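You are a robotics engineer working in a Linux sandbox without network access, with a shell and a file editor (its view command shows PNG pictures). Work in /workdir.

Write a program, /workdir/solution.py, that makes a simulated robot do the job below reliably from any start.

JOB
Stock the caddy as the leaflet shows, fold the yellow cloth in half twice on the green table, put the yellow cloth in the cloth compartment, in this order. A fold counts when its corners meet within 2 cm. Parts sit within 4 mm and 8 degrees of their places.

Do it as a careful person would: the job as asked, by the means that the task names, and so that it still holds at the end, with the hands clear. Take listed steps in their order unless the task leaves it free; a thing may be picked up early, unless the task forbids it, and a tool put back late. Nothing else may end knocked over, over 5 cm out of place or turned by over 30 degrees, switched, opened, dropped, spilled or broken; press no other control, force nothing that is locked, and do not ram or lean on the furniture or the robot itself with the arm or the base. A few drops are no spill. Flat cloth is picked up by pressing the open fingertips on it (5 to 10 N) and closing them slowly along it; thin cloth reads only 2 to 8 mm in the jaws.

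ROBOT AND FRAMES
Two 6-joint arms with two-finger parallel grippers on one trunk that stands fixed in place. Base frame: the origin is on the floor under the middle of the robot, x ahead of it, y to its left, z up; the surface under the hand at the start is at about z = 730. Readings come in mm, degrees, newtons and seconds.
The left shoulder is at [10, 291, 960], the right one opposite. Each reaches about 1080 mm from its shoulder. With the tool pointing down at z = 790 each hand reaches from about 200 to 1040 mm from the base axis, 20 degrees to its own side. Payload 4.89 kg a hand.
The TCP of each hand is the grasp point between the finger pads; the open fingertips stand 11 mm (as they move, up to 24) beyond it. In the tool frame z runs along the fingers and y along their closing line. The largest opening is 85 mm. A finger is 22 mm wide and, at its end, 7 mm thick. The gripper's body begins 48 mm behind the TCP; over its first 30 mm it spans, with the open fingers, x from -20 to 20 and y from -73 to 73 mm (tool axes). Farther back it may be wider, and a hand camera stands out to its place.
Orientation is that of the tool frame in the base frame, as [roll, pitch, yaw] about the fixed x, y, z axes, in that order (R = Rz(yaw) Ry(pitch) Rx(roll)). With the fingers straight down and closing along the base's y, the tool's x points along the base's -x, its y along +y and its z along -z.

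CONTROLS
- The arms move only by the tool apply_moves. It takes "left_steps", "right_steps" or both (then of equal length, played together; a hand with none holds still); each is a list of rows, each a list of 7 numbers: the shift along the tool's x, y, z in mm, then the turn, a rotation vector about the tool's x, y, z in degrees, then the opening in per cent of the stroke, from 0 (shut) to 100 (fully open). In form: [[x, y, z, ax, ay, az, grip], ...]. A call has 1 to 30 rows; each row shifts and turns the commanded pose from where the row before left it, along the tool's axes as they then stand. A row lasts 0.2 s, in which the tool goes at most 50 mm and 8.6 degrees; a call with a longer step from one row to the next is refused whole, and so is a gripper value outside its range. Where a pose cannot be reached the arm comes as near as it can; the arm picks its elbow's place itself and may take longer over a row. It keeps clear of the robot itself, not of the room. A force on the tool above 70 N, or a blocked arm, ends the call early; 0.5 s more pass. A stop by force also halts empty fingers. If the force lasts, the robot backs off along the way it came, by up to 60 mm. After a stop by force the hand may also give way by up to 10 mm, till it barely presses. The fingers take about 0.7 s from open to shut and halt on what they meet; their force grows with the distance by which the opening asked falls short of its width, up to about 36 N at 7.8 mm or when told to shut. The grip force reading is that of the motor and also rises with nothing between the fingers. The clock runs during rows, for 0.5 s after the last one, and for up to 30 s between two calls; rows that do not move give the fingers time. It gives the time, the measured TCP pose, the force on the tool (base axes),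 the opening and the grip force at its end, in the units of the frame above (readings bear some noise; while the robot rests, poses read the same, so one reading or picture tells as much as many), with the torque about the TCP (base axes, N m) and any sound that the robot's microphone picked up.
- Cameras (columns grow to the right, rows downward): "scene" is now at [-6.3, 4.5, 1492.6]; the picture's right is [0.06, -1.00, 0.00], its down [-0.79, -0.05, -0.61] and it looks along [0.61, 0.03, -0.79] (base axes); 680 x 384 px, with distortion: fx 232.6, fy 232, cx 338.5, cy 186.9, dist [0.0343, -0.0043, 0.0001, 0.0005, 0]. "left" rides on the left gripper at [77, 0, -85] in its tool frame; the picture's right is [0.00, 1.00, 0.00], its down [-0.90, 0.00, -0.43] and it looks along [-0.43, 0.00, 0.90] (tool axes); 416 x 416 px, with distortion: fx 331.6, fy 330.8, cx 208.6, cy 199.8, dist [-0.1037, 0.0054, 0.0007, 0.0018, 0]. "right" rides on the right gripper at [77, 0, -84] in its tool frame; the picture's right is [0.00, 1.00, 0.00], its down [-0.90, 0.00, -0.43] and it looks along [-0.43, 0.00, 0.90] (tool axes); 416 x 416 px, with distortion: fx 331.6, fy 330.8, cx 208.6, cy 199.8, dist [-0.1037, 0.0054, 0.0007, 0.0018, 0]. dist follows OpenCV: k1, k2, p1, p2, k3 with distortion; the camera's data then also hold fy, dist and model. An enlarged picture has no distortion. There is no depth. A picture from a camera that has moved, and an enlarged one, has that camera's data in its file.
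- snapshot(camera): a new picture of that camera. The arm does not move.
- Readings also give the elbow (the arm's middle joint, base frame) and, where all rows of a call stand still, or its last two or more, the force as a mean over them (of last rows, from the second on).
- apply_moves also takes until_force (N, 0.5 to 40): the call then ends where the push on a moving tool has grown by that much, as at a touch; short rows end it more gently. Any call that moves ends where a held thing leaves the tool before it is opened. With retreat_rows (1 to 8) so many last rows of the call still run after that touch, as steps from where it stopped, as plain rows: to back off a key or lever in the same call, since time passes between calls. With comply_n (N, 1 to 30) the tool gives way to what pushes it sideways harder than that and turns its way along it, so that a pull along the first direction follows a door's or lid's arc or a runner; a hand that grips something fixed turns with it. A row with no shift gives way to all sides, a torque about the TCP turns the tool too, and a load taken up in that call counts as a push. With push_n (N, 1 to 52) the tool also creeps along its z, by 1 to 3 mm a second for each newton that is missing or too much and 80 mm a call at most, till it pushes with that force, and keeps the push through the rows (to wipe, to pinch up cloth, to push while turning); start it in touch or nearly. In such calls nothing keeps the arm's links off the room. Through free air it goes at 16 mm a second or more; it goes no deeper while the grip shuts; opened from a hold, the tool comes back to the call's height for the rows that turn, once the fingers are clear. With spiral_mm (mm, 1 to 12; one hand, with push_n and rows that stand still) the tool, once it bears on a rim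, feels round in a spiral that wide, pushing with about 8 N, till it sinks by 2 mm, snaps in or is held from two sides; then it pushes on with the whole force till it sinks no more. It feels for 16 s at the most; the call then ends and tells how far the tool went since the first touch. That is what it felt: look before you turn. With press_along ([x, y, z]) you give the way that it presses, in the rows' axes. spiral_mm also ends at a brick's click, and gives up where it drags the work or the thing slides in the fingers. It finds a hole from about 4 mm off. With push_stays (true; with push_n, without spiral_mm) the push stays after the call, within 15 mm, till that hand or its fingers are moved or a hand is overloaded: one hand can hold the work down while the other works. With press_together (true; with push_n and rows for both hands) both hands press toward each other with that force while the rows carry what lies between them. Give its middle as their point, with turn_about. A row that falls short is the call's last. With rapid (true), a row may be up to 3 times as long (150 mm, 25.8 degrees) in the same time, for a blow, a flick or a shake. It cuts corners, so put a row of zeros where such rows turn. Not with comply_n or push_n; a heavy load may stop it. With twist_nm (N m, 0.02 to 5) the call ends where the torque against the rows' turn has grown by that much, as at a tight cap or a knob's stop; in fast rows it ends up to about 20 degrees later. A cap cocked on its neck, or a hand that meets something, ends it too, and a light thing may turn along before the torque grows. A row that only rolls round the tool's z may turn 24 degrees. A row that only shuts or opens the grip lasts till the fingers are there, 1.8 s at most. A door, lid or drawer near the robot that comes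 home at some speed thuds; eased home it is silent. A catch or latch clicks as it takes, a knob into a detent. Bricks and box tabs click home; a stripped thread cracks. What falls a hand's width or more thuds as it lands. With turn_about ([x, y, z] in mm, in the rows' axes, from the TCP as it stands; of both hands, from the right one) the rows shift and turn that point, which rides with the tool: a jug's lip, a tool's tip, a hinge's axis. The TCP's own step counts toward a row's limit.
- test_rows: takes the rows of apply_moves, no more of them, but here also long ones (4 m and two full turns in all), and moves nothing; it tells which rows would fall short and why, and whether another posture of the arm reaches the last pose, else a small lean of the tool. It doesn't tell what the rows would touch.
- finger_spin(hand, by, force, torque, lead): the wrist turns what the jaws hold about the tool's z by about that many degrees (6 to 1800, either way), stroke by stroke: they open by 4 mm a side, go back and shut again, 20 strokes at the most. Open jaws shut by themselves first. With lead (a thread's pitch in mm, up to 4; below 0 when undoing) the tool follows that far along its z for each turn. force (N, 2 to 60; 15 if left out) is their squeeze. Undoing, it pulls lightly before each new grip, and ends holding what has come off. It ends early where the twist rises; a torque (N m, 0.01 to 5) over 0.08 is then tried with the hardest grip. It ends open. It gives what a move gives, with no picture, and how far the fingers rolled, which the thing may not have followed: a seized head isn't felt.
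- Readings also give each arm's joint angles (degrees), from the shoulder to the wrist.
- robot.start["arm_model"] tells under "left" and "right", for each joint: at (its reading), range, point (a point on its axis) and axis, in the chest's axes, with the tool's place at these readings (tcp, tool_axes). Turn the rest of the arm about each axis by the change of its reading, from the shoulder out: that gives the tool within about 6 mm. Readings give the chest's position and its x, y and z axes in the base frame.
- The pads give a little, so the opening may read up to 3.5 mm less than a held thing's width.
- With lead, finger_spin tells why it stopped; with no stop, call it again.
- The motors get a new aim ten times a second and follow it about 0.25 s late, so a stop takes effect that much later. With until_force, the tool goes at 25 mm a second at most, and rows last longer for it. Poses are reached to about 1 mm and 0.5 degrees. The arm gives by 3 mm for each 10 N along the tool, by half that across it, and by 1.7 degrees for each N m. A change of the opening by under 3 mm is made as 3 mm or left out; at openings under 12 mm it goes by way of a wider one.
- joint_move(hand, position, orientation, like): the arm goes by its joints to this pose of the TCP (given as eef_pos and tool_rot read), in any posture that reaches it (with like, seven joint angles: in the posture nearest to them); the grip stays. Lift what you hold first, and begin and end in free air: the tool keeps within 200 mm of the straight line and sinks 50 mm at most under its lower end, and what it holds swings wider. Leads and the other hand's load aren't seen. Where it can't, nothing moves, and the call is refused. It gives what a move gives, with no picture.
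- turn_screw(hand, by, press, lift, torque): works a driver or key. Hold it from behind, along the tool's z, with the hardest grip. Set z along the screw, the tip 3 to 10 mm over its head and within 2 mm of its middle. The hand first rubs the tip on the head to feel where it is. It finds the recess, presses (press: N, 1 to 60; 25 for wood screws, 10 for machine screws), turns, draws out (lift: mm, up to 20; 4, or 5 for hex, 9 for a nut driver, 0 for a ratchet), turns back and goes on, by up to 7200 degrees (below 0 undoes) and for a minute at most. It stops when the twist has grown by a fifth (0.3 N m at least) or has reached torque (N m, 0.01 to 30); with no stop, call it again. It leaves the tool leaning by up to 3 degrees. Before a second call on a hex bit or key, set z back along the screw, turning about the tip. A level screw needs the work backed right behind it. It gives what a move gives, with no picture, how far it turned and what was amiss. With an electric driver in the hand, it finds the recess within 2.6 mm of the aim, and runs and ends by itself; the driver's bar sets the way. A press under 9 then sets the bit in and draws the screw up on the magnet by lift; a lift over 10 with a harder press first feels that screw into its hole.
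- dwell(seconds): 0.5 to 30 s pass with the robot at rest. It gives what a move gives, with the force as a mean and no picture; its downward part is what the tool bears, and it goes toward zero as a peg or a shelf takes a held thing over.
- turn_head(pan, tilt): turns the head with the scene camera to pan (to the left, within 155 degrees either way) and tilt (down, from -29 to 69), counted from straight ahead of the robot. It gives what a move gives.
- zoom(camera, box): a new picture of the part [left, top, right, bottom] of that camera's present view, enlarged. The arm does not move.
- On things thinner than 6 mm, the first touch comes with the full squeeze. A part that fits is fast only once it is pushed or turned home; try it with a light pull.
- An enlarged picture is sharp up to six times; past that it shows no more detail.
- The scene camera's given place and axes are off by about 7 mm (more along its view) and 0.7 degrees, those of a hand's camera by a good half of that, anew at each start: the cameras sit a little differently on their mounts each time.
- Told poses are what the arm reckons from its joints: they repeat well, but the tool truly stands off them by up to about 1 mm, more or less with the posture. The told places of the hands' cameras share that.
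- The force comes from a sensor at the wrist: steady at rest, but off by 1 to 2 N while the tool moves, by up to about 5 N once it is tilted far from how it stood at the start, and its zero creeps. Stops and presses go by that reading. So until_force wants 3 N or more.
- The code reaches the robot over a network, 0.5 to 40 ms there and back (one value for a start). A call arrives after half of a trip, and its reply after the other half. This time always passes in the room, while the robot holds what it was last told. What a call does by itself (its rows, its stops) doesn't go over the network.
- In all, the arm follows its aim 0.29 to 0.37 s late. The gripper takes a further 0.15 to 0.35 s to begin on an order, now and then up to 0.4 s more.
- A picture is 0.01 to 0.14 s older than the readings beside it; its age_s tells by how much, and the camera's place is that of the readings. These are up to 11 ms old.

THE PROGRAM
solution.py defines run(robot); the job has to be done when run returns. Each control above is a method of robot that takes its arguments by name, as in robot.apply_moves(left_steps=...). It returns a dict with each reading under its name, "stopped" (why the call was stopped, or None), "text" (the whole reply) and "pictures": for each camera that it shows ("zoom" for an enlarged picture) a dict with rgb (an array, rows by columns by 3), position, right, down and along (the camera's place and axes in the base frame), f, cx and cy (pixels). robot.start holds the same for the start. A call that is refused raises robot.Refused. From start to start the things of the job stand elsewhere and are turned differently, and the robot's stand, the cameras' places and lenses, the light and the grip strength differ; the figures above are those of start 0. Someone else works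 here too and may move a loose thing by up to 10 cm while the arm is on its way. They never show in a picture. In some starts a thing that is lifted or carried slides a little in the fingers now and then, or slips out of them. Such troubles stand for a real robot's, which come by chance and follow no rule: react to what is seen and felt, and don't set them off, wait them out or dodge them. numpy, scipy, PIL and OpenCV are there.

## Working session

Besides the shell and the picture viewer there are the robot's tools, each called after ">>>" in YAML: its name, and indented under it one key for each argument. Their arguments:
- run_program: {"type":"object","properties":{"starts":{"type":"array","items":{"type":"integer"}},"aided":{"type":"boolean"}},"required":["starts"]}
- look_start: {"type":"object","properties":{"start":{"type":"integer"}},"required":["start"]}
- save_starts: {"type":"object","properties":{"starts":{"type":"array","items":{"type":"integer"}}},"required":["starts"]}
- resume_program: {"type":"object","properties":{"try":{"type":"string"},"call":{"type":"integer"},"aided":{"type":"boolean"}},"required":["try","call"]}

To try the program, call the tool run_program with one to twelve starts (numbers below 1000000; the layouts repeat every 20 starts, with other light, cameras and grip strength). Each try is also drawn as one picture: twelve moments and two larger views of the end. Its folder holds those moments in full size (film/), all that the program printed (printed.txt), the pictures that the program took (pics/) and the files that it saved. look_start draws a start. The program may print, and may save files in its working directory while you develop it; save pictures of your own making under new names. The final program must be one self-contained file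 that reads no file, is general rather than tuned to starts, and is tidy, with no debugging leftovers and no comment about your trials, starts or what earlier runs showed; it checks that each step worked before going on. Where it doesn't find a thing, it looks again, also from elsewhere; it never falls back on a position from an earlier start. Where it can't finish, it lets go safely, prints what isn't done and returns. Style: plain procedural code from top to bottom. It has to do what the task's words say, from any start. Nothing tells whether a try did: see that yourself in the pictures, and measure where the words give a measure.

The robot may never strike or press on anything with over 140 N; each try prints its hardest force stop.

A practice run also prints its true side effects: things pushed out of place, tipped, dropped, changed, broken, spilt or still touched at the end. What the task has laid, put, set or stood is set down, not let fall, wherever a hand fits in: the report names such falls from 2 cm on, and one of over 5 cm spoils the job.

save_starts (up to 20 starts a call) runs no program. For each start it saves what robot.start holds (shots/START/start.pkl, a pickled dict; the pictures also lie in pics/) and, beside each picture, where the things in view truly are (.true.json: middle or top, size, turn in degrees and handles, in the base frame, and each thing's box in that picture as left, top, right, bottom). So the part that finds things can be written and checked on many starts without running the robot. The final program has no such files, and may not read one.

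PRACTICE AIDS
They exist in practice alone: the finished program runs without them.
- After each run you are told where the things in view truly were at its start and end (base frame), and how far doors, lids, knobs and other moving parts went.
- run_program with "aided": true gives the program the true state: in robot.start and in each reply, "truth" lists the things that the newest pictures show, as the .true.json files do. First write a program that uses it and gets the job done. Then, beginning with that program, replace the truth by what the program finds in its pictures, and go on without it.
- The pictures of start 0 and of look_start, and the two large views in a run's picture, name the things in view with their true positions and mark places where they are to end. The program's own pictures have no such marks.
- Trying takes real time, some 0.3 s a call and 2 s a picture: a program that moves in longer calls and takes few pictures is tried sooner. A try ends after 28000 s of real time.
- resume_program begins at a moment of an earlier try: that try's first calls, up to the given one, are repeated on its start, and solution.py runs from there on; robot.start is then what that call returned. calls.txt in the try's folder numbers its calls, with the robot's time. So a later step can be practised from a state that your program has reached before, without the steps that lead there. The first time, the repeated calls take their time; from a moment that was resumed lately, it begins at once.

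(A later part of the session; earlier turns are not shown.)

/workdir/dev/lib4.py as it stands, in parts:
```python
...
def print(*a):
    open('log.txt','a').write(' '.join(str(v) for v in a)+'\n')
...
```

>>> run_program:
  starts: [20,21,22,23,24,25,26,28,29,33,37,38]
  aided: true

```text
start 20: the program ran to its end; ended at 36 s after 27 calls; force stops 0; side effects: none; picture: runs/020_start20/film.png
truly, at the start (base frame, mm): contact spray can middle [747.0, -401.0, 778.0], turned 171.0 degrees; screen cleaner middle [442.0, -277.0, 775.0], turned 162.0 degrees; dusting brush middle [653.0, -380.0, 768.0], turned -91.0 degrees; solder dispenser middle [745.0, -260.0, 761.0], turned 87.0 degrees; heat paste middle [655.0, -486.0, 749.0], turned -60.0 degrees; orange tape roll middle [615.0, -293.0, 739.0], turned 176.0 degrees; fuse pack middle [599.0, -402.0, 745.0], turned 14.0 degrees; yellow cloth middle [707.0, 153.0, 746.0], its own corners [[601.0, 190.0, 735.0], [647.0, 145.0, 733.0], [738.0, 56.0, 731.0], [735.0, 212.0, 755.0]], 32% lying open; green table top [748.0, 28.0, 730.0], turned -90.0 degrees; cloth compartment top [669.0, -140.0, 736.0], turned -90.0 degrees; grey caddy middle [603.0, -140.0, 744.0], turned -90.0 degrees; folded blue t-shirt middle [638.0, -752.0, 759.0], turned -89.0 degrees
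truly, at the end (base frame, mm): contact spray can middle [747.0, -401.0, 778.0], turned 171.0 degrees; screen cleaner middle [442.0, -277.0, 775.0], turned 162.0 degrees; dusting brush middle [653.0, -380.0, 768.0], turned -91.0 degrees; solder dispenser middle [745.0, -260.0, 761.0], turned 87.0 degrees; heat paste middle [655.0, -486.0, 749.0], turned -60.0 degrees; orange tape roll middle [615.0, -293.0, 739.0], turned 176.0 degrees; fuse pack middle [599.0, -402.0, 745.0], turned 14.0 degrees; yellow cloth middle [707.0, 153.0, 746.0], its own corners [[601.0, 190.0, 735.0], [647.0, 145.0, 733.0], [738.0, 56.0, 731.0], [735.0, 212.0, 755.0]], 32% lying open; green table top [748.0, 28.0, 730.0], turned -90.0 degrees; cloth compartment top [669.0, -140.0, 736.0], turned -90.0 degrees; grey caddy middle [603.0, -140.0, 744.0], turned -90.0 degrees; red drive module middle [458.0, 670.0, 741.0], turned -90.0 degrees; green drive module middle [503.0, 670.0, 741.0], turned -90.0 degrees; folded blue t-shirt middle [638.0, -752.0, 759.0], turned -89.0 degrees; blue drive module middle [548.0, 670.0, 741.0], turned -90.0 degrees; folded blue t-shirt middle [634.0, -762.0, 739.0], turned -91.0 degrees

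start 21: the program ran to its end; ended at 37 s after 27 calls; force stops 0; side effects: none; picture: runs/020_start21/film.png
truly, at the start (base frame, mm): contact spray can middle [537.0, -349.0, 778.0], turned 21.0 degrees; screen cleaner middle [703.0, -366.0, 775.0], turned -22.0 degrees; dusting brush middle [649.0, -239.0, 768.0], turned 165.0 degrees; solder dispenser middle [774.0, -432.0, 761.0], turned 26.0 degrees; heat paste middle [706.0, -239.0, 749.0], turned 78.0 degrees; orange tape roll middle [632.0, -402.0, 739.0], turned -75.0 degrees; fuse pack middle [786.0, -234.0, 745.0], turned -59.0 degrees; yellow cloth middle [697.0, 168.0, 752.0], its own corners [[603.0, 175.0, 740.0], [665.0, 158.0, 730.0], [784.0, 118.0, 731.0], [667.0, 207.0, 732.0]], 20% lying open; green table top [798.0, 78.0, 730.0], turned -90.0 degrees; cloth compartment top [719.0, -90.0, 736.0], turned -90.0 degrees; folded blue t-shirt middle [688.0, -702.0, 759.0], turned -89.0 degrees; grey caddy middle [653.0, -90.0, 744.0], turned -90.0 degrees; folded blue t-shirt middle [684.0, -712.0, 739.0], turned -91.0 degrees
truly, at the end (base frame, mm): contact spray can middle [537.0, -349.0, 778.0], turned 21.0 degrees; screen cleaner middle [703.0, -366.0, 775.0], turned -22.0 degrees; dusting brush middle [649.0, -239.0, 768.0], turned 165.0 degrees; solder dispenser middle [774.0, -432.0, 761.0], turned 26.0 degrees; heat paste middle [706.0, -239.0, 749.0], turned 78.0 degrees; orange tape roll middle [632.0, -402.0, 739.0], turned -75.0 degrees; fuse pack middle [786.0, -234.0, 745.0], turned -59.0 degrees; yellow cloth middle [697.0, 168.0, 752.0], its own corners [[603.0, 175.0, 740.0], [665.0, 158.0, 730.0], [784.0, 118.0, 731.0], [667.0, 207.0, 732.0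]], 20% lying open; green table top [798.0, 78.0, 730.0], turned -90.0 degrees; cloth compartment top [719.0, -90.0, 736.0], turned -90.0 degrees; grey caddy middle [653.0, -90.0, 744.0], turned -90.0 degrees; leaflet middle [1015.0, -113.0, 863.0], turned -84.0 degrees; red drive module middle [508.0, 720.0, 741.0], turned -90.0 degrees; green drive module middle [553.0, 720.0, 741.0], turned -90.0 degrees; blue drive module middle [598.0, 720.0, 741.0], turned -90.0 degrees

start 22: the program ran to its end; ended at 34 s after 27 calls; force stops 0; side effects: none; picture: runs/020_start22/film.png
truly, at the start (base frame, mm): contact spray can middle [638.0, -415.0, 778.0], turned 61.0 degrees; screen cleaner middle [759.0, -301.0, 775.0], turned -152.0 degrees; dusting brush middle [483.0, -220.0, 768.0], turned 94.0 degrees; solder dispenser middle [503.0, -321.0, 761.0], turned 51.0 degrees; heat paste middle [651.0, -254.0, 749.0], turned -109.0 degrees; orange tape roll middle [572.0, -276.0, 739.0], turned -106.0 degrees; fuse pack middle [518.0, -370.0, 745.0], turned 99.0 degrees; yellow cloth middle [614.0, 165.0, 753.0], its own corners [[528.0, 190.0, 737.0], [576.0, 127.0, 731.0], [685.0, 92.0, 731.0], [590.0, 226.0, 731.0]], 20% lying open; green table top [748.0, 78.0, 730.0], turned -90.0 degrees; cloth compartment top [669.0, -90.0, 736.0], turned -90.0 degrees; grey caddy middle [603.0, -90.0, 744.0], turned -90.0 degrees; folded blue t-shirt middle [638.0, -702.0, 759.0], turned -89.0 degrees; folded blue t-shirt middle [634.0, -712.0, 739.0], turned -91.0 degrees
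truly, at the end (base frame, mm): contact spray can middle [638.0, -415.0, 778.0], turned 61.0 degrees; screen cleaner middle [759.0, -301.0, 775.0], turned -152.0 degrees; dusting brush middle [483.0, -220.0, 768.0], turned 94.0 degrees; solder dispenser middle [503.0, -321.0, 761.0], turned 51.0 degrees; heat paste middle [651.0, -254.0, 749.0], turned -109.0 degrees; orange tape roll middle [572.0, -276.0, 739.0], turned -106.0 degrees; fuse pack middle [518.0, -370.0, 745.0], turned 99.0 degrees; yellow cloth middle [614.0, 165.0, 753.0], its own corners [[528.0, 190.0, 737.0], [576.0, 127.0, 731.0], [685.0, 92.0, 731.0], [590.0, 226.0, 731.0]], 20% lying open; green table top [748.0, 78.0, 730.0], turned -90.0 degrees; cloth compartment top [669.0, -90.0, 736.0], turned -90.0 degrees; grey caddy middle [603.0, -90.0, 744.0], turned -90.0 degrees; folded blue t-shirt middle [638.0, -702.0, 759.0], turned -89.0 degrees; folded blue t-shirt middle [634.0, -712.0, 739.0], turned -91.0 degrees; red drive module middle [458.0, 720.0, 741.0], turned -90.0 degrees; green drive module middle [503.0, 720.0, 741.0], turned -90.0 degrees; blue drive module middle [548.0, 720.0, 741.0], turned -90.0 degrees

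start 23: the program ran to its end; ended at 39 s after 27 calls; force stops 0; side effects: none; picture: runs/020_start23/film.png
truly, at the start (base frame, mm): contact spray can middle [926.0, -363.0, 778.0], turned 41.0 degrees; screen cleaner middle [646.0, -278.0, 775.0], turned -167.0 degrees; dusting brush middle [552.0, -340.0, 768.0], turned 93.0 degrees; solder dispenser middle [641.0, -413.0, 761.0], turned 41.0 degrees; heat paste middle [857.0, -160.0, 749.0], turned 9.0 degrees; orange tape roll middle [805.0, -426.0, 739.0], turned 127.0 degrees; fuse pack middle [724.0, -302.0, 745.0], turned -2.0 degrees; yellow cloth middle [696.0, 179.0, 746.0], its own corners [[607.0, 249.0, 735.0], [641.0, 184.0, 731.0], [723.0, 81.0, 731.0], [770.0, 237.0, 736.0]], 29% lying open; green table top [798.0, 77.0, 730.0], turned -90.0 degrees; cloth compartment top [719.0, -90.0, 736.0], turned -90.0 degrees; grey caddy middle [653.0, -90.0, 744.0], turned -90.0 degrees
truly, at the end (base frame, mm): contact spray can middle [926.0, -363.0, 778.0], turned 41.0 degrees; screen cleaner middle [646.0, -278.0, 775.0], turned -167.0 degrees; dusting brush middle [552.0, -340.0, 768.0], turned 93.0 degrees; solder dispenser middle [641.0, -413.0, 761.0], turned 41.0 degrees; heat paste middle [857.0, -160.0, 749.0], turned 9.0 degrees; orange tape roll middle [805.0, -426.0, 739.0], turned 127.0 degrees; fuse pack middle [724.0, -302.0, 745.0], turned -2.0 degrees; yellow cloth middle [696.0, 179.0, 746.0], its own corners [[607.0, 249.0, 735.0], [641.0, 184.0, 731.0], [723.0, 81.0, 731.0], [770.0, 237.0, 736.0]], 29% lying open; green table top [798.0, 77.0, 730.0], turned -90.0 degrees; cloth compartment top [719.0, -90.0, 736.0], turned -90.0 degrees; grey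 caddy middle [653.0, -90.0, 744.0], turned -90.0 degrees; leaflet middle [1006.0, -110.0, 863.0], turned -90.0 degrees; red drive module middle [508.0, 720.0, 741.0], turned -90.0 degrees; green drive module middle [553.0, 720.0, 741.0], turned -90.0 degrees; blue drive module middle [598.0, 720.0, 741.0], turned -90.0 degrees; folded blue t-shirt middle [688.0, -702.0, 759.0], turned -89.0 degrees

start 24: the program ran to its end; ended at 37 s after 27 calls; force stops 0; side effects: none; picture: runs/020_start24/film.png
truly, at the start (base frame, mm): contact spray can middle [622.0, -284.0, 778.0], turned 38.0 degrees; screen cleaner middle [518.0, -470.0, 775.0], turned 66.0 degrees; dusting brush middle [764.0, -387.0, 768.0], turned 63.0 degrees; solder dispenser middle [619.0, -478.0, 761.0], turned -106.0 degrees; heat paste middle [634.0, -412.0, 749.0], turned -118.0 degrees; orange tape roll middle [701.0, -469.0, 739.0], turned 102.0 degrees; fuse pack middle [860.0, -151.0, 745.0], turned -73.0 degrees; yellow cloth middle [724.0, 212.0, 750.0], its own corners [[631.0, 226.0, 732.0], [696.0, 205.0, 731.0], [835.0, 177.0, 731.0], [705.0, 236.0, 737.0]], 22% lying open; green table top [798.0, 27.0, 730.0], turned -90.0 degrees; cloth compartment top [719.0, -140.0, 736.0], turned -90.0 degrees; grey caddy middle [653.0, -140.0, 744.0], turned -90.0 degrees
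truly, at the end (base frame, mm): contact spray can middle [622.0, -284.0, 778.0], turned 38.0 degrees; dusting brush middle [764.0, -387.0, 768.0], turned 63.0 degrees; heat paste middle [634.0, -412.0, 749.0], turned -118.0 degrees; fuse pack middle [860.0, -151.0, 745.0], turned -73.0 degrees; yellow cloth middle [724.0, 212.0, 750.0], its own corners [[631.0, 226.0, 732.0], [696.0, 205.0, 731.0], [835.0, 177.0, 731.0], [705.0, 236.0, 737.0]], 22% lying open; green table top [798.0, 27.0, 730.0], turned -90.0 degrees; cloth compartment top [719.0, -140.0, 736.0], turned -90.0 degrees; leaflet middle [1026.0, -71.0, 863.0], turned -92.0 degrees; grey caddy middle [653.0, -140.0, 744.0], turned -90.0 degrees; red drive module middle [508.0, 670.0, 741.0], turned -90.0 degrees; green drive module middle [553.0, 670.0, 741.0], turned -90.0 degrees; blue drive module middle [598.0, 670.0, 741.0], turned -90.0 degrees; neck board middle [543.0, 760.0, 742.0], turned -110.0 degrees

start 25: the program ran to its end; ended at 36 s after 27 calls; force stops 0; side effects: none; picture: runs/020_start25/film.png
truly, at the start (base frame, mm): contact spray can middle [603.0, -238.0, 778.0], turned -55.0 degrees; screen cleaner middle [935.0, -224.0, 775.0], turned 111.0 degrees; dusting brush middle [939.0, -347.0, 768.0], turned -150.0 degrees; solder dispenser middle [886.0, -275.0, 761.0], turned -124.0 degrees; heat paste middle [729.0, -316.0, 749.0], turned -25.0 degrees; orange tape roll middle [641.0, -322.0, 739.0], turned 114.0 degrees; fuse pack middle [712.0, -202.0, 745.0], turned -67.0 degrees; yellow cloth middle [738.0, 242.0, 749.0], its own corners [[654.0, 287.0, 731.0], [688.0, 223.0, 730.0], [808.0, 166.0, 731.0], [713.0, 296.0, 733.0]], 22%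 lying open; green table top [848.0, 128.0, 730.0], turned -90.0 degrees; cloth compartment top [769.0, -40.0, 736.0], turned -90.0 degrees; folded blue t-shirt middle [738.0, -652.0, 759.0], turned -89.0 degrees; grey caddy middle [703.0, -40.0, 744.0], turned -90.0 degrees; folded blue t-shirt middle [734.0, -662.0, 739.0], turned -91.0 degrees
truly, at the end (base frame, mm): contact spray can middle [603.0, -238.0, 778.0], turned -55.0 degrees; screen cleaner middle [935.0, -224.0, 775.0], turned 111.0 degrees; dusting brush middle [939.0, -347.0, 768.0], turned -150.0 degrees; solder dispenser middle [886.0, -275.0, 761.0], turned -124.0 degrees; heat paste middle [729.0, -316.0, 749.0], turned -25.0 degrees; orange tape roll middle [641.0, -322.0, 739.0], turned 114.0 degrees; fuse pack middle [712.0, -202.0, 745.0], turned -67.0 degrees; yellow cloth middle [738.0, 242.0, 749.0], its own corners [[654.0, 287.0, 731.0], [688.0, 223.0, 730.0], [808.0, 166.0, 731.0], [713.0, 296.0, 733.0]], 22% lying open; green table top [848.0, 128.0, 730.0], turned -90.0 degrees; cloth compartment top [769.0, -40.0, 736.0], turned -90.0 degrees; grey caddy middle [703.0, -40.0, 744.0], turned -90.0 degrees; leaflet middle [1027.0, 46.0, 863.0], turned -82.0 degrees; red drive module middle [558.0, 770.0, 741.0], turned -90.0 degrees

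start 26: the program ran to its end; ended at 34 s after 27 calls; force stops 0; side effects: none; picture: runs/020_start26/film.png
truly, at the start (base frame, mm): contact spray can middle [603.0, -442.0, 778.0], turned -20.0 degrees; screen cleaner middle [524.0, -222.0, 775.0], turned -118.0 degrees; dusting brush middle [591.0, -220.0, 768.0], turned -63.0 degrees; solder dispenser middle [532.0, -313.0, 761.0], turned -17.0 degrees; heat paste middle [618.0, -329.0, 749.0], turned -134.0 degrees; orange tape roll middle [777.0, -283.0, 739.0], turned 138.0 degrees; fuse pack middle [461.0, -322.0, 745.0], turned -6.0 degrees; yellow cloth middle [654.0, 283.0, 749.0], its own corners [[555.0, 275.0, 735.0], [608.0, 260.0, 731.0], [727.0, 216.0, 731.0], [654.0, 322.0, 750.0]], 27% lying open; green table top [748.0, 78.0, 730.0], turned -90.0 degrees; cloth compartment top [669.0, -90.0, 736.0], turned -90.0 degrees; grey caddy middle [603.0, -90.0, 744.0], turned -90.0 degrees
truly, at the end (base frame, mm): contact spray can middle [603.0, -442.0, 778.0], turned -20.0 degrees; screen cleaner middle [524.0, -222.0, 775.0], turned -118.0 degrees; dusting brush middle [591.0, -220.0, 768.0], turned -63.0 degrees; solder dispenser middle [532.0, -313.0, 761.0], turned -17.0 degrees; heat paste middle [618.0, -329.0, 749.0], turned -134.0 degrees; orange tape roll middle [777.0, -283.0, 739.0], turned 138.0 degrees; fuse pack middle [461.0, -322.0, 745.0], turned -6.0 degrees; yellow cloth middle [654.0, 283.0, 749.0], its own corners [[555.0, 275.0, 735.0], [608.0, 260.0, 731.0], [727.0, 216.0, 731.0], [654.0, 322.0, 750.0]], 27% lying open; green table top [748.0, 78.0, 730.0], turned -90.0 degrees; cloth compartment top [669.0, -90.0, 736.0], turned -90.0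 degrees; grey caddy middle [603.0, -90.0, 744.0], turned -90.0 degrees; red drive module middle [458.0, 720.0, 741.0], turned -90.0 degrees; green drive module middle [503.0, 720.0, 741.0], turned -90.0 degrees; blue drive module middle [548.0, 720.0, 741.0], turned -90.0 degrees; folded blue t-shirt middle [638.0, -702.0, 759.0], turned -89.0 degrees; folded blue t-shirt middle [634.0, -712.0, 739.0], turned -91.0 degrees

start 28: the program ran to its end; ended at 35 s after 27 calls; force stops 0; side effects: none; picture: runs/020_start28/film.png
truly, at the start (base frame, mm): contact spray can middle [561.0, -504.0, 778.0], turned 82.0 degrees; screen cleaner middle [396.0, -411.0, 775.0], turned 97.0 degrees; dusting brush middle [550.0, -325.0, 768.0], turned -125.0 degrees; solder dispenser middle [424.0, -336.0, 761.0], turned 63.0 degrees; heat paste middle [495.0, -490.0, 749.0], turned -35.0 degrees; orange tape roll middle [657.0, -502.0, 739.0], turned -35.0 degrees; fuse pack middle [560.0, -431.0, 745.0], turned 2.0 degrees; yellow cloth middle [640.0, 64.0, 748.0], its own corners [[557.0, 124.0, 743.0], [580.0, 51.0, 730.0], [679.0, -16.0, 731.0], [782.0, 79.0, 731.0]], 31% lying open; green table top [698.0, -22.0, 730.0], turned -90.0 degrees; cloth compartment top [619.0, -190.0, 736.0], turned -90.0 degrees; grey caddy middle [553.0, -190.0, 744.0], turned -90.0 degrees; folded blue t-shirt middle [588.0, -802.0, 759.0], turned -89.0 degrees
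truly, at the end (base frame, mm): contact spray can middle [561.0, -504.0, 778.0], turned 82.0 degrees; screen cleaner middle [396.0, -411.0, 775.0], turned 97.0 degrees; dusting brush middle [550.0, -325.0, 768.0], turned -125.0 degrees; solder dispenser middle [424.0, -336.0, 761.0], turned 63.0 degrees; heat paste middle [495.0, -490.0, 749.0], turned -35.0 degrees; orange tape roll middle [657.0, -502.0, 739.0], turned -35.0 degrees; fuse pack middle [560.0, -431.0, 745.0], turned 2.0 degrees; yellow cloth middle [640.0, 64.0, 748.0], its own corners [[557.0, 124.0, 743.0], [580.0, 51.0, 730.0], [679.0, -16.0, 731.0], [782.0, 79.0, 731.0]], 31% lying open; green table top [698.0, -22.0, 730.0], turned -90.0 degrees; cloth compartment top [619.0, -190.0, 736.0], turned -90.0 degrees; grey caddy middle [553.0, -190.0, 744.0], turned -90.0 degrees; green drive module middle [453.0, 620.0, 741.0], turned -90.0 degrees; red drive module middle [408.0, 620.0, 741.0], turned -90.0 degrees; blue drive module middle [498.0, 620.0, 741.0], turned -90.0 degrees; neck board middle [443.0, 710.0, 742.0], turned -110.0 degrees; leaflet middle [898.0, -245.0, 863.0], turned -97.0 degrees

start 29: the program ran to its end; ended at 37 s after 27 calls; force stops 0; side effects: none; picture: runs/020_start29/film.png
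truly, at the start (base frame, mm): contact spray can middle [797.0, -333.0, 778.0], turned -121.0 degrees; screen cleaner middle [781.0, -270.0, 775.0], turned -118.0 degrees; dusting brush middle [602.0, -290.0, 768.0], turned 37.0 degrees; solder dispenser middle [1018.0, -346.0, 761.0], turned 37.0 degrees; heat paste middle [694.0, -457.0, 749.0], turned 79.0 degrees; orange tape roll middle [695.0, -308.0, 739.0], turned -6.0 degrees; fuse pack middle [890.0, -423.0, 745.0], turned -59.0 degrees; yellow cloth middle [863.0, 163.0, 748.0], its own corners [[783.0, 219.0, 731.0], [806.0, 180.0, 731.0], [900.0, 70.0, 731.0], [879.0, 215.0, 740.0]], 25% lying open; green table top [898.0, 27.0, 730.0], turned -90.0 degrees; cloth compartment top [819.0, -140.0, 736.0], turned -90.0 degrees; grey caddy middle [753.0, -140.0, 744.0], turned -90.0 degrees; folded blue t-shirt middle [788.0, -752.0, 759.0], turned -89.0 degrees; folded blue t-shirt middle [784.0, -762.0, 739.0], turned -91.0 degrees
truly, at the end (base frame, mm): contact spray can middle [797.0, -333.0, 778.0], turned -121.0 degrees; screen cleaner middle [781.0, -270.0, 775.0], turned -118.0 degrees; dusting brush middle [602.0, -290.0, 768.0], turned 37.0 degrees; solder dispenser middle [1018.0, -346.0, 761.0], turned 37.0 degrees; heat paste middle [694.0, -457.0, 749.0], turned 79.0 degrees; orange tape roll middle [695.0, -308.0, 739.0], turned -6.0 degrees; fuse pack middle [890.0, -423.0, 745.0], turned -59.0 degrees; yellow cloth middle [863.0, 163.0, 748.0], its own corners [[783.0, 219.0, 731.0], [806.0, 180.0, 731.0], [900.0, 70.0, 731.0], [879.0, 215.0, 740.0]], 25% lying open; green table top [898.0, 27.0, 730.0], turned -90.0 degrees; cloth compartment top [819.0, -140.0, 736.0], turned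 -90.0 degrees; grey caddy middle [753.0, -140.0, 744.0], turned -90.0 degrees; folded blue t-shirt middle [788.0, -752.0, 759.0], turned -89.0 degrees; folded blue t-shirt middle [784.0, -762.0, 739.0], turned -91.0 degrees; red drive module middle [608.0, 670.0, 741.0], turned -90.0 degrees; leaflet middle [1074.0, -53.0, 863.0], turned -83.0 degrees; green drive module middle [653.0, 670.0, 741.0], turned -90.0 degrees

start 33: the program crashed; ended at 0 s after 0 calls; force stops 0; side effects: none; picture: runs/020_start33/film.png
truly, at the start (base frame, mm): contact spray can middle [788.0, -204.0, 778.0], turned -46.0 degrees; screen cleaner middle [734.0, -298.0, 775.0], turned 81.0 degrees; dusting brush middle [797.0, -120.0, 768.0], turned -13.0 degrees; solder dispenser middle [937.0, -167.0, 761.0], turned -3.0 degrees; heat paste middle [873.0, -221.0, 749.0], turned -175.0 degrees; orange tape roll middle [875.0, -129.0, 739.0], turned 7.0 degrees; fuse pack middle [593.0, -260.0, 745.0], turned -180.0 degrees; yellow cloth middle [821.0, 394.0, 751.0], its own corners [[732.0, 382.0, 735.0], [785.0, 374.0, 730.0], [914.0, 369.0, 731.0], [783.0, 452.0, 731.0]], 20% lying open; green table top [898.0, 177.0, 730.0], turned -90.0 degrees; cloth compartment top [819.0, 10.0, 736.0], turned -90.0 degrees
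truly, at the end (base frame, mm): contact spray can middle [788.0, -204.0, 778.0], turned -46.0 degrees; screen cleaner middle [734.0, -298.0, 775.0], turned 81.0 degrees; dusting brush middle [797.0, -120.0, 768.0], turned -13.0 degrees; solder dispenser middle [937.0, -167.0, 761.0], turned -3.0 degrees; heat paste middle [873.0, -221.0, 749.0], turned -175.0 degrees; orange tape roll middle [875.0, -129.0, 739.0], turned 7.0 degrees; fuse pack middle [593.0, -260.0, 745.0], turned -180.0 degrees; yellow cloth middle [821.0, 394.0, 751.0], its own corners [[732.0, 382.0, 735.0], [785.0, 374.0, 730.0], [914.0, 369.0, 731.0], [783.0, 452.0, 731.0]], 20% lying open; green table top [898.0, 177.0, 730.0], turned -90.0 degrees; cloth compartment top [819.0, 10.0, 736.0], turned -90.0 degrees
Traceback (most recent call last):
  File "solution.py", line 218, in run
    begin(robot); keep(robot.start,'scene','start'); T=S['T']; c=np.array(T['grey caddy']['centre'][:2])
                                                                          ~^^^^^^^^^^^^^^
KeyError: 'grey caddy'

start 37: the program ran to its end; ended at 34 s after 27 calls; force stops 0; side effects: none; picture: runs/020_start37/film.png
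truly, at the start (base frame, mm): contact spray can middle [803.0, -142.0, 778.0], turned 37.0 degrees; screen cleaner middle [788.0, -304.0, 775.0], turned 10.0 degrees; dusting brush middle [809.0, -204.0, 768.0], turned 106.0 degrees; solder dispenser middle [971.0, -89.0, 761.0], turned -59.0 degrees; heat paste middle [929.0, -225.0, 749.0], turned -16.0 degrees; orange tape roll middle [712.0, -179.0, 739.0], turned -96.0 degrees; fuse pack middle [627.0, -226.0, 745.0], turned 150.0 degrees; yellow cloth middle [784.0, 297.0, 750.0], its own corners [[689.0, 281.0, 739.0], [750.0, 279.0, 731.0], [889.0, 261.0, 731.0], [728.0, 325.0, 731.0]], 21% lying open; green table top [898.0, 177.0, 730.0], turned -90.0 degrees; cloth compartment top [819.0, 10.0, 736.0], turned -90.0 degrees; grey caddy middle [753.0, 10.0, 744.0], turned -90.0 degrees; folded blue t-shirt middle [788.0, -602.0, 759.0], turned -89.0 degrees; folded blue t-shirt middle [784.0, -612.0, 739.0], turned -91.0 degrees
truly, at the end (base frame, mm): contact spray can middle [803.0, -142.0, 778.0], turned 37.0 degrees; screen cleaner middle [788.0, -304.0, 775.0], turned 10.0 degrees; dusting brush middle [809.0, -204.0, 768.0], turned 106.0 degrees; solder dispenser middle [971.0, -89.0, 761.0], turned -59.0 degrees; heat paste middle [929.0, -225.0, 749.0], turned -16.0 degrees; orange tape roll middle [712.0, -179.0, 739.0], turned -96.0 degrees; fuse pack middle [627.0, -226.0, 745.0], turned 150.0 degrees; yellow cloth middle [784.0, 297.0, 750.0], its own corners [[689.0, 281.0, 739.0], [750.0, 279.0, 731.0], [889.0, 261.0, 731.0], [728.0, 325.0, 731.0]], 21% lying open; green table top [898.0, 177.0, 730.0], turned -90.0 degrees; cloth compartment top [819.0, 10.0, 736.0], turned -90.0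 degrees; grey caddy middle [753.0, 10.0, 744.0], turned -90.0 degrees; folded blue t-shirt middle [788.0, -602.0, 759.0], turned -89.0 degrees; folded blue t-shirt middle [784.0, -612.0, 739.0], turned -91.0 degrees

start 38: the program ran to its end; ended at 37 s after 27 calls; force stops 0; side effects: none; picture: runs/020_start38/film.png
truly, at the start (base frame, mm): contact spray can middle [883.0, -371.0, 778.0], turned 141.0 degrees; screen cleaner middle [734.0, -395.0, 775.0], turned -149.0 degrees; dusting brush middle [727.0, -298.0, 768.0], turned 24.0 degrees; solder dispenser middle [629.0, -224.0, 761.0], turned -72.0 degrees; heat paste middle [761.0, -180.0, 749.0], turned 87.0 degrees; orange tape roll middle [865.0, -239.0, 739.0], turned -158.0 degrees; fuse pack middle [591.0, -286.0, 745.0], turned 172.0 degrees; yellow cloth middle [878.0, 298.0, 747.0], its own corners [[764.0, 292.0, 732.0], [825.0, 266.0, 731.0], [974.0, 271.0, 731.0], [870.0, 325.0, 765.0]], 28% lying open; green table top [898.0, 128.0, 730.0], turned -90.0 degrees; cloth compartment top [819.0, -40.0, 736.0], turned -90.0 degrees; grey caddy middle [753.0, -40.0, 744.0], turned -90.0 degrees
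truly, at the end (base frame, mm): contact spray can middle [883.0, -371.0, 778.0], turned 141.0 degrees; screen cleaner middle [734.0, -395.0, 775.0], turned -149.0 degrees; dusting brush middle [727.0, -298.0, 768.0], turned 24.0 degrees; solder dispenser middle [629.0, -224.0, 761.0], turned -72.0 degrees; heat paste middle [761.0, -180.0, 749.0], turned 87.0 degrees; orange tape roll middle [865.0, -239.0, 739.0], turned -158.0 degrees; fuse pack middle [591.0, -286.0, 745.0], turned 172.0 degrees; yellow cloth middle [878.0, 298.0, 747.0], its own corners [[764.0, 292.0, 732.0], [825.0, 266.0, 731.0], [974.0, 271.0, 731.0], [870.0, 325.0, 765.0]], 28% lying open; green table top [898.0, 128.0, 730.0], turned -90.0 degrees; cloth compartment top [819.0, -40.0, 736.0], turned -90.0 degrees; grey caddy middle [753.0, -40.0, 744.0], turned -90.0 degrees; folded blue t-shirt middle [788.0, -652.0, 759.0], turned -89.0 degrees; folded blue t-shirt middle [784.0, -662.0, 739.0], turned -91.0 degrees
```

```bash
cd /workdir; ls runs/020*/data.pkl | wc -l; cat runs/020*/log.txt | head -20
```

```text
11cat: 'runs/020*/log.txt': No such file or directory
```

```bash
cd /workdir; cat > dev/load.py <<'E'
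import pickle,glob,numpy as np,cv2
D={int(p.split('start')[1].split('/')[0]):pickle.load(open(p,'rb')) for p in sorted(glob.glob('/workdir/runs/020*/data.pkl'))}
NAMES=['contact spray can','screen cleaner','dusting brush','solder dispenser','heat paste','orange tape roll','fuse pack']
def sheet(ims,cols,H,path='/workdir/pics/m.png'):
    ims=[cv2.resize(np.ascontiguousarray(i),(i.shape[1]*H//i.shape[0],H),interpolation=cv2.INTER_AREA if i.shape[0]>H else cv2.INTER_CUBIC) for i in ims]
    rows=[np.hstack(ims[i:i+cols]) for i in range(0,len(ims),cols)]; W=max(r.shape[1] for r in rows)
    cv2.imwrite(path,np.vstack([np.pad(r,((0,0),(0,W-r.shape[1]),(0,0))) for r in rows])[...,::-1])
E
cd dev; python3 - <<'E'
from load import *
sheet([D[s][1][k]['rgb'] for s in(22,24,29) for k in('zparts','high','cad0','cad1','cad2')],5,330)
E
```

```text
(no output)
```

View /workdir/pics/m.png

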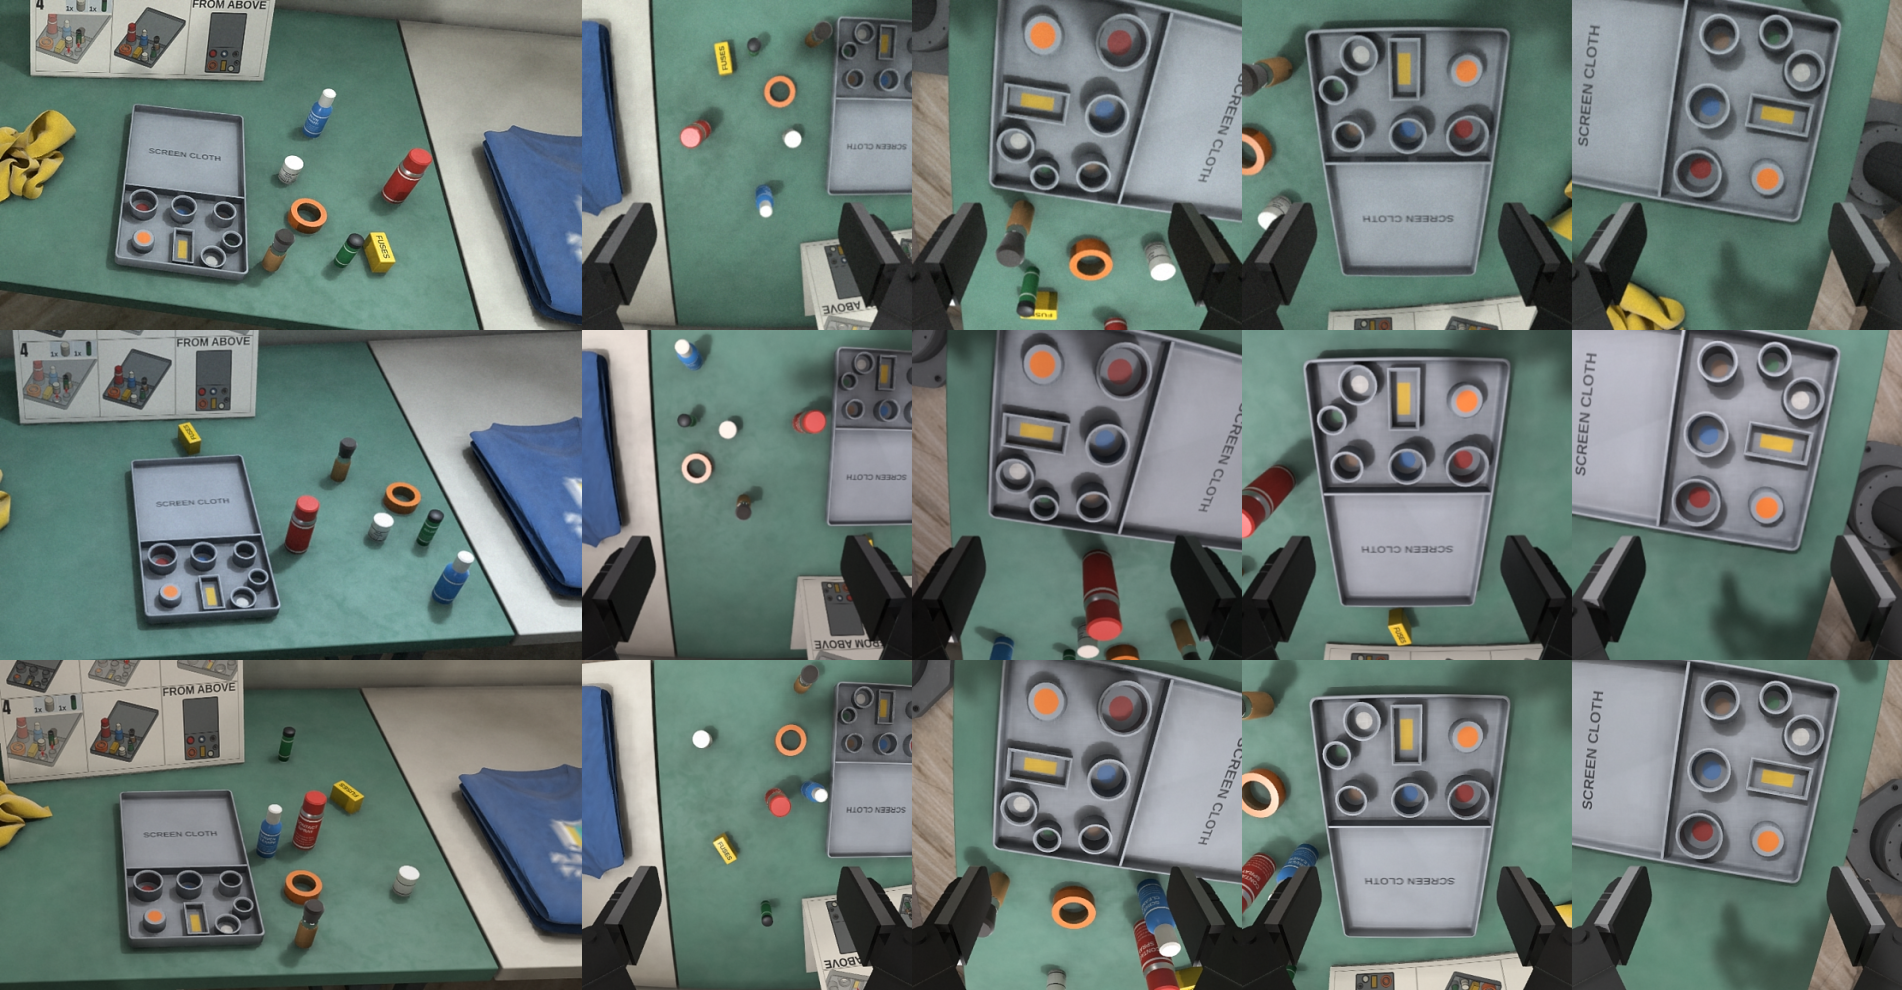

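```bash
cd /workdir/dev; cat > geo.py <<'E'
import numpy as np
def proj(c,P):
    P=np.atleast_2d(np.array(P,float))-c['position']
    x=P@c['right']/(P@c['along']); y=P@c['down']/(P@c['along'])
    if 'dist' in c:
        k1,k2,p1,p2,k3=c['dist']; r2=x*x+y*y; f=1+k1*r2+k2*r2*r2
        x,y=x*f+2*p1*x*y+p2*(r2+2*x*x),y*f+p1*(r2+2*y*y)+2*p2*x*y
    return np.c_[c['f']*x+c['cx'],c.get('fy',c['f'])*y+c['cy']]
E
python3 - <<'E'
from load import *; from geo import *
ims=[]
for s in (20,24,26):
    T,P=D[s]
    for n in NAMES:
        u=proj(P[n],T[n]['centre'])[0]; ims.append(cv2.getRectSubPix(P[n]['rgb'],(150,150),tuple(map(float,u))))
sheet(ims,7,230,'/workdir/pics/a.png')
sheet([D[s][1]['zleaf']['rgb'][:,60:620] for s in D][:10],5,220,'/workdir/pics/b.png')
a,b=cv2.imread('/workdir/pics/a.png'),cv2.imread('/workdir/pics/b.png'); W=min(a.shape[1],b.shape[1]); cv2.imwrite('/workdir/pics/m.png',np.vstack([a[:,:W],b[:,:W]]))
print({k:(type(v),getattr(v,'dtype',None)) for k,v in P['cad0'].items()})
E
```

```text
{'position': (<class 'numpy.ndarray'>, dtype('float64')), 'right': (<class 'numpy.ndarray'>, dtype('float64')), 'down': (<class 'numpy.ndarray'>, dtype('float64')), 'along': (<class 'numpy.ndarray'>, dtype('float64')), 'f': (<class 'float'>, None), 'cx': (<class 'float'>, None), 'cy': (<class 'float'>, None), 'fy': (<class 'float'>, None), 'dist': (<class 'numpy.ndarray'>, dtype('float64')), 'model': (<class 'str'>, None), 'age_s': (<class 'float'>, None), 'rgb': (<class 'numpy.ndarray'>, dtype('uint8'))}
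```

View /workdir/pics/m.png

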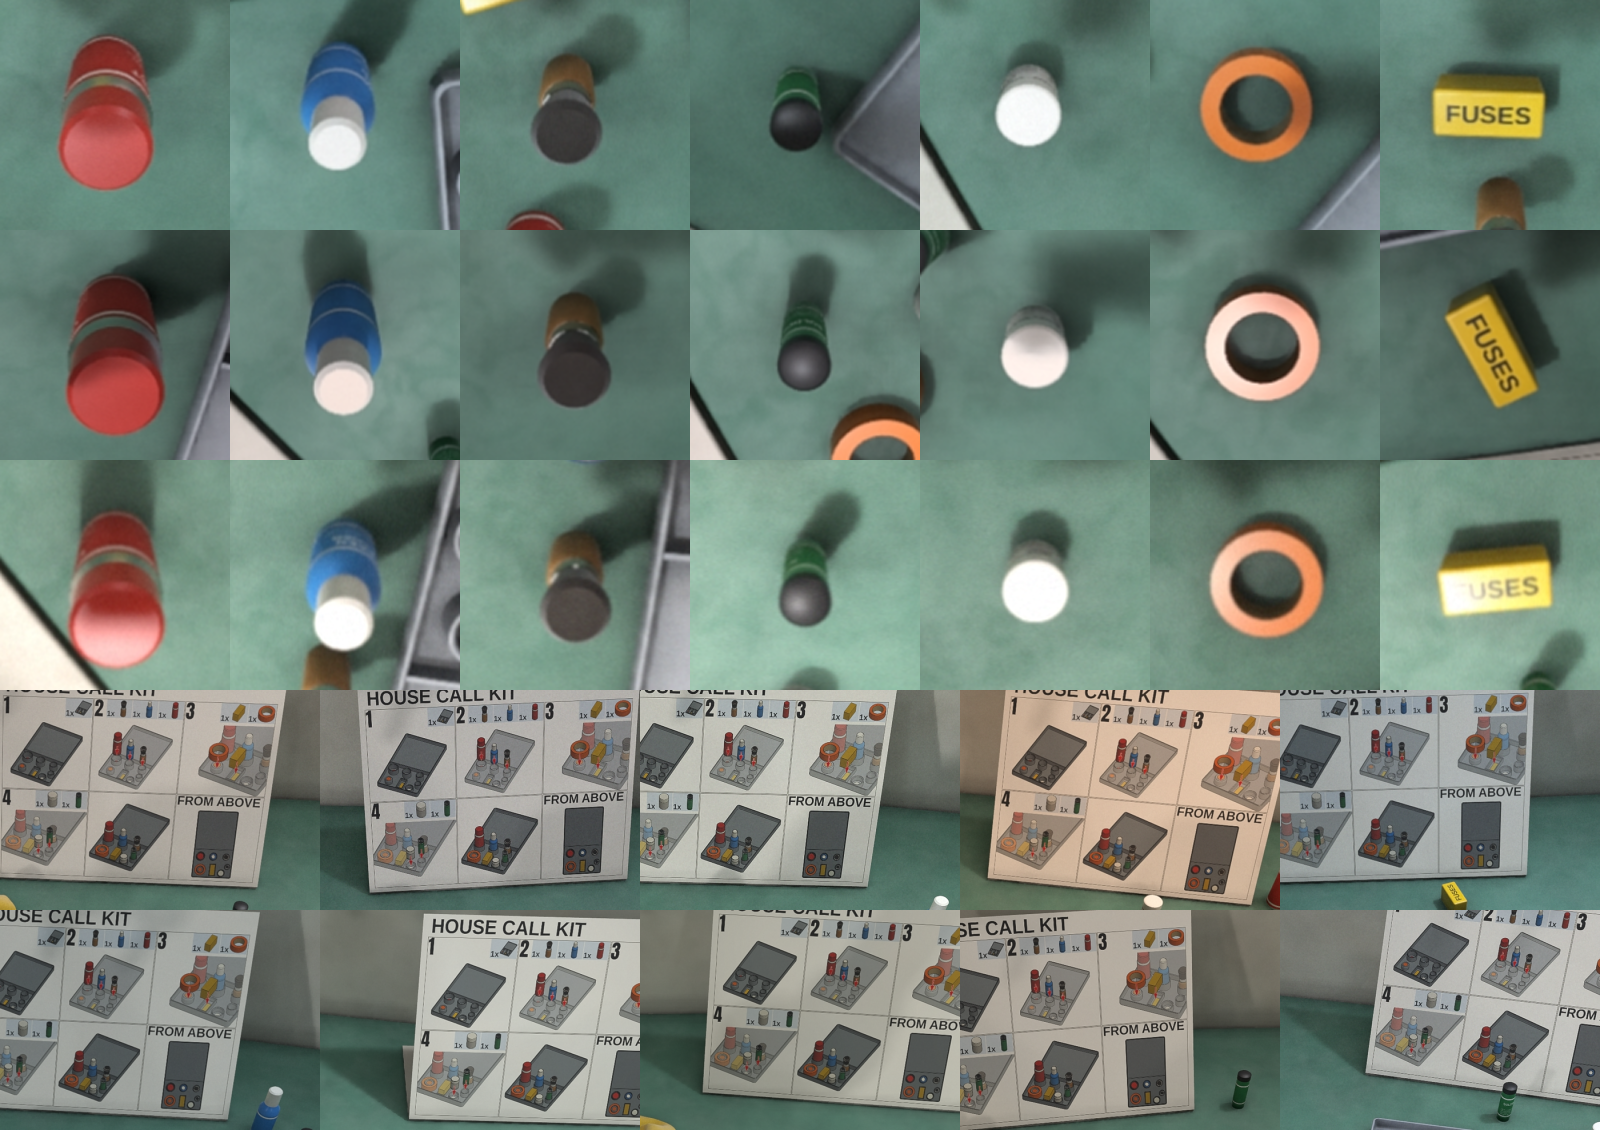

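```bash
cd /workdir/dev; python3 - <<'E'
from load import *; from geo import *
T,P=D[22]; c=np.array(T['grey caddy']['centre'][:2]); ims=[]
for k in('cad0','cad2'):
    X,Y=np.meshgrid(np.arange(10,-170,-.25),np.arange(105,-105,-.25),indexing='ij')
    u=proj(P[k],np.c_[X.ravel()+c[0],Y.ravel()+c[1],np.full(X.size,758)]).reshape(*X.shape,2).astype(np.float32)
    im=cv2.remap(P[k]['rgb'],u[...,0],u[...,1],cv2.INTER_CUBIC)
    for x in range(0,-170,-20): cv2.line(im,(0,(10-x)*4),(12,(10-x)*4),(255,0,0)); cv2.putText(im,str(x),(14,(10-x)*4+4),0,.45,(255,0,0))
    for y in range(100,-101,-20): cv2.line(im,((105-y)*4,0),((105-y)*4,12),(255,0,0)); cv2.putText(im,str(y),((105-y)*4-10,26),0,.45,(255,0,0))
    ims.append(im)
sheet(ims,2,720)
E
```

```text
(no output)
```

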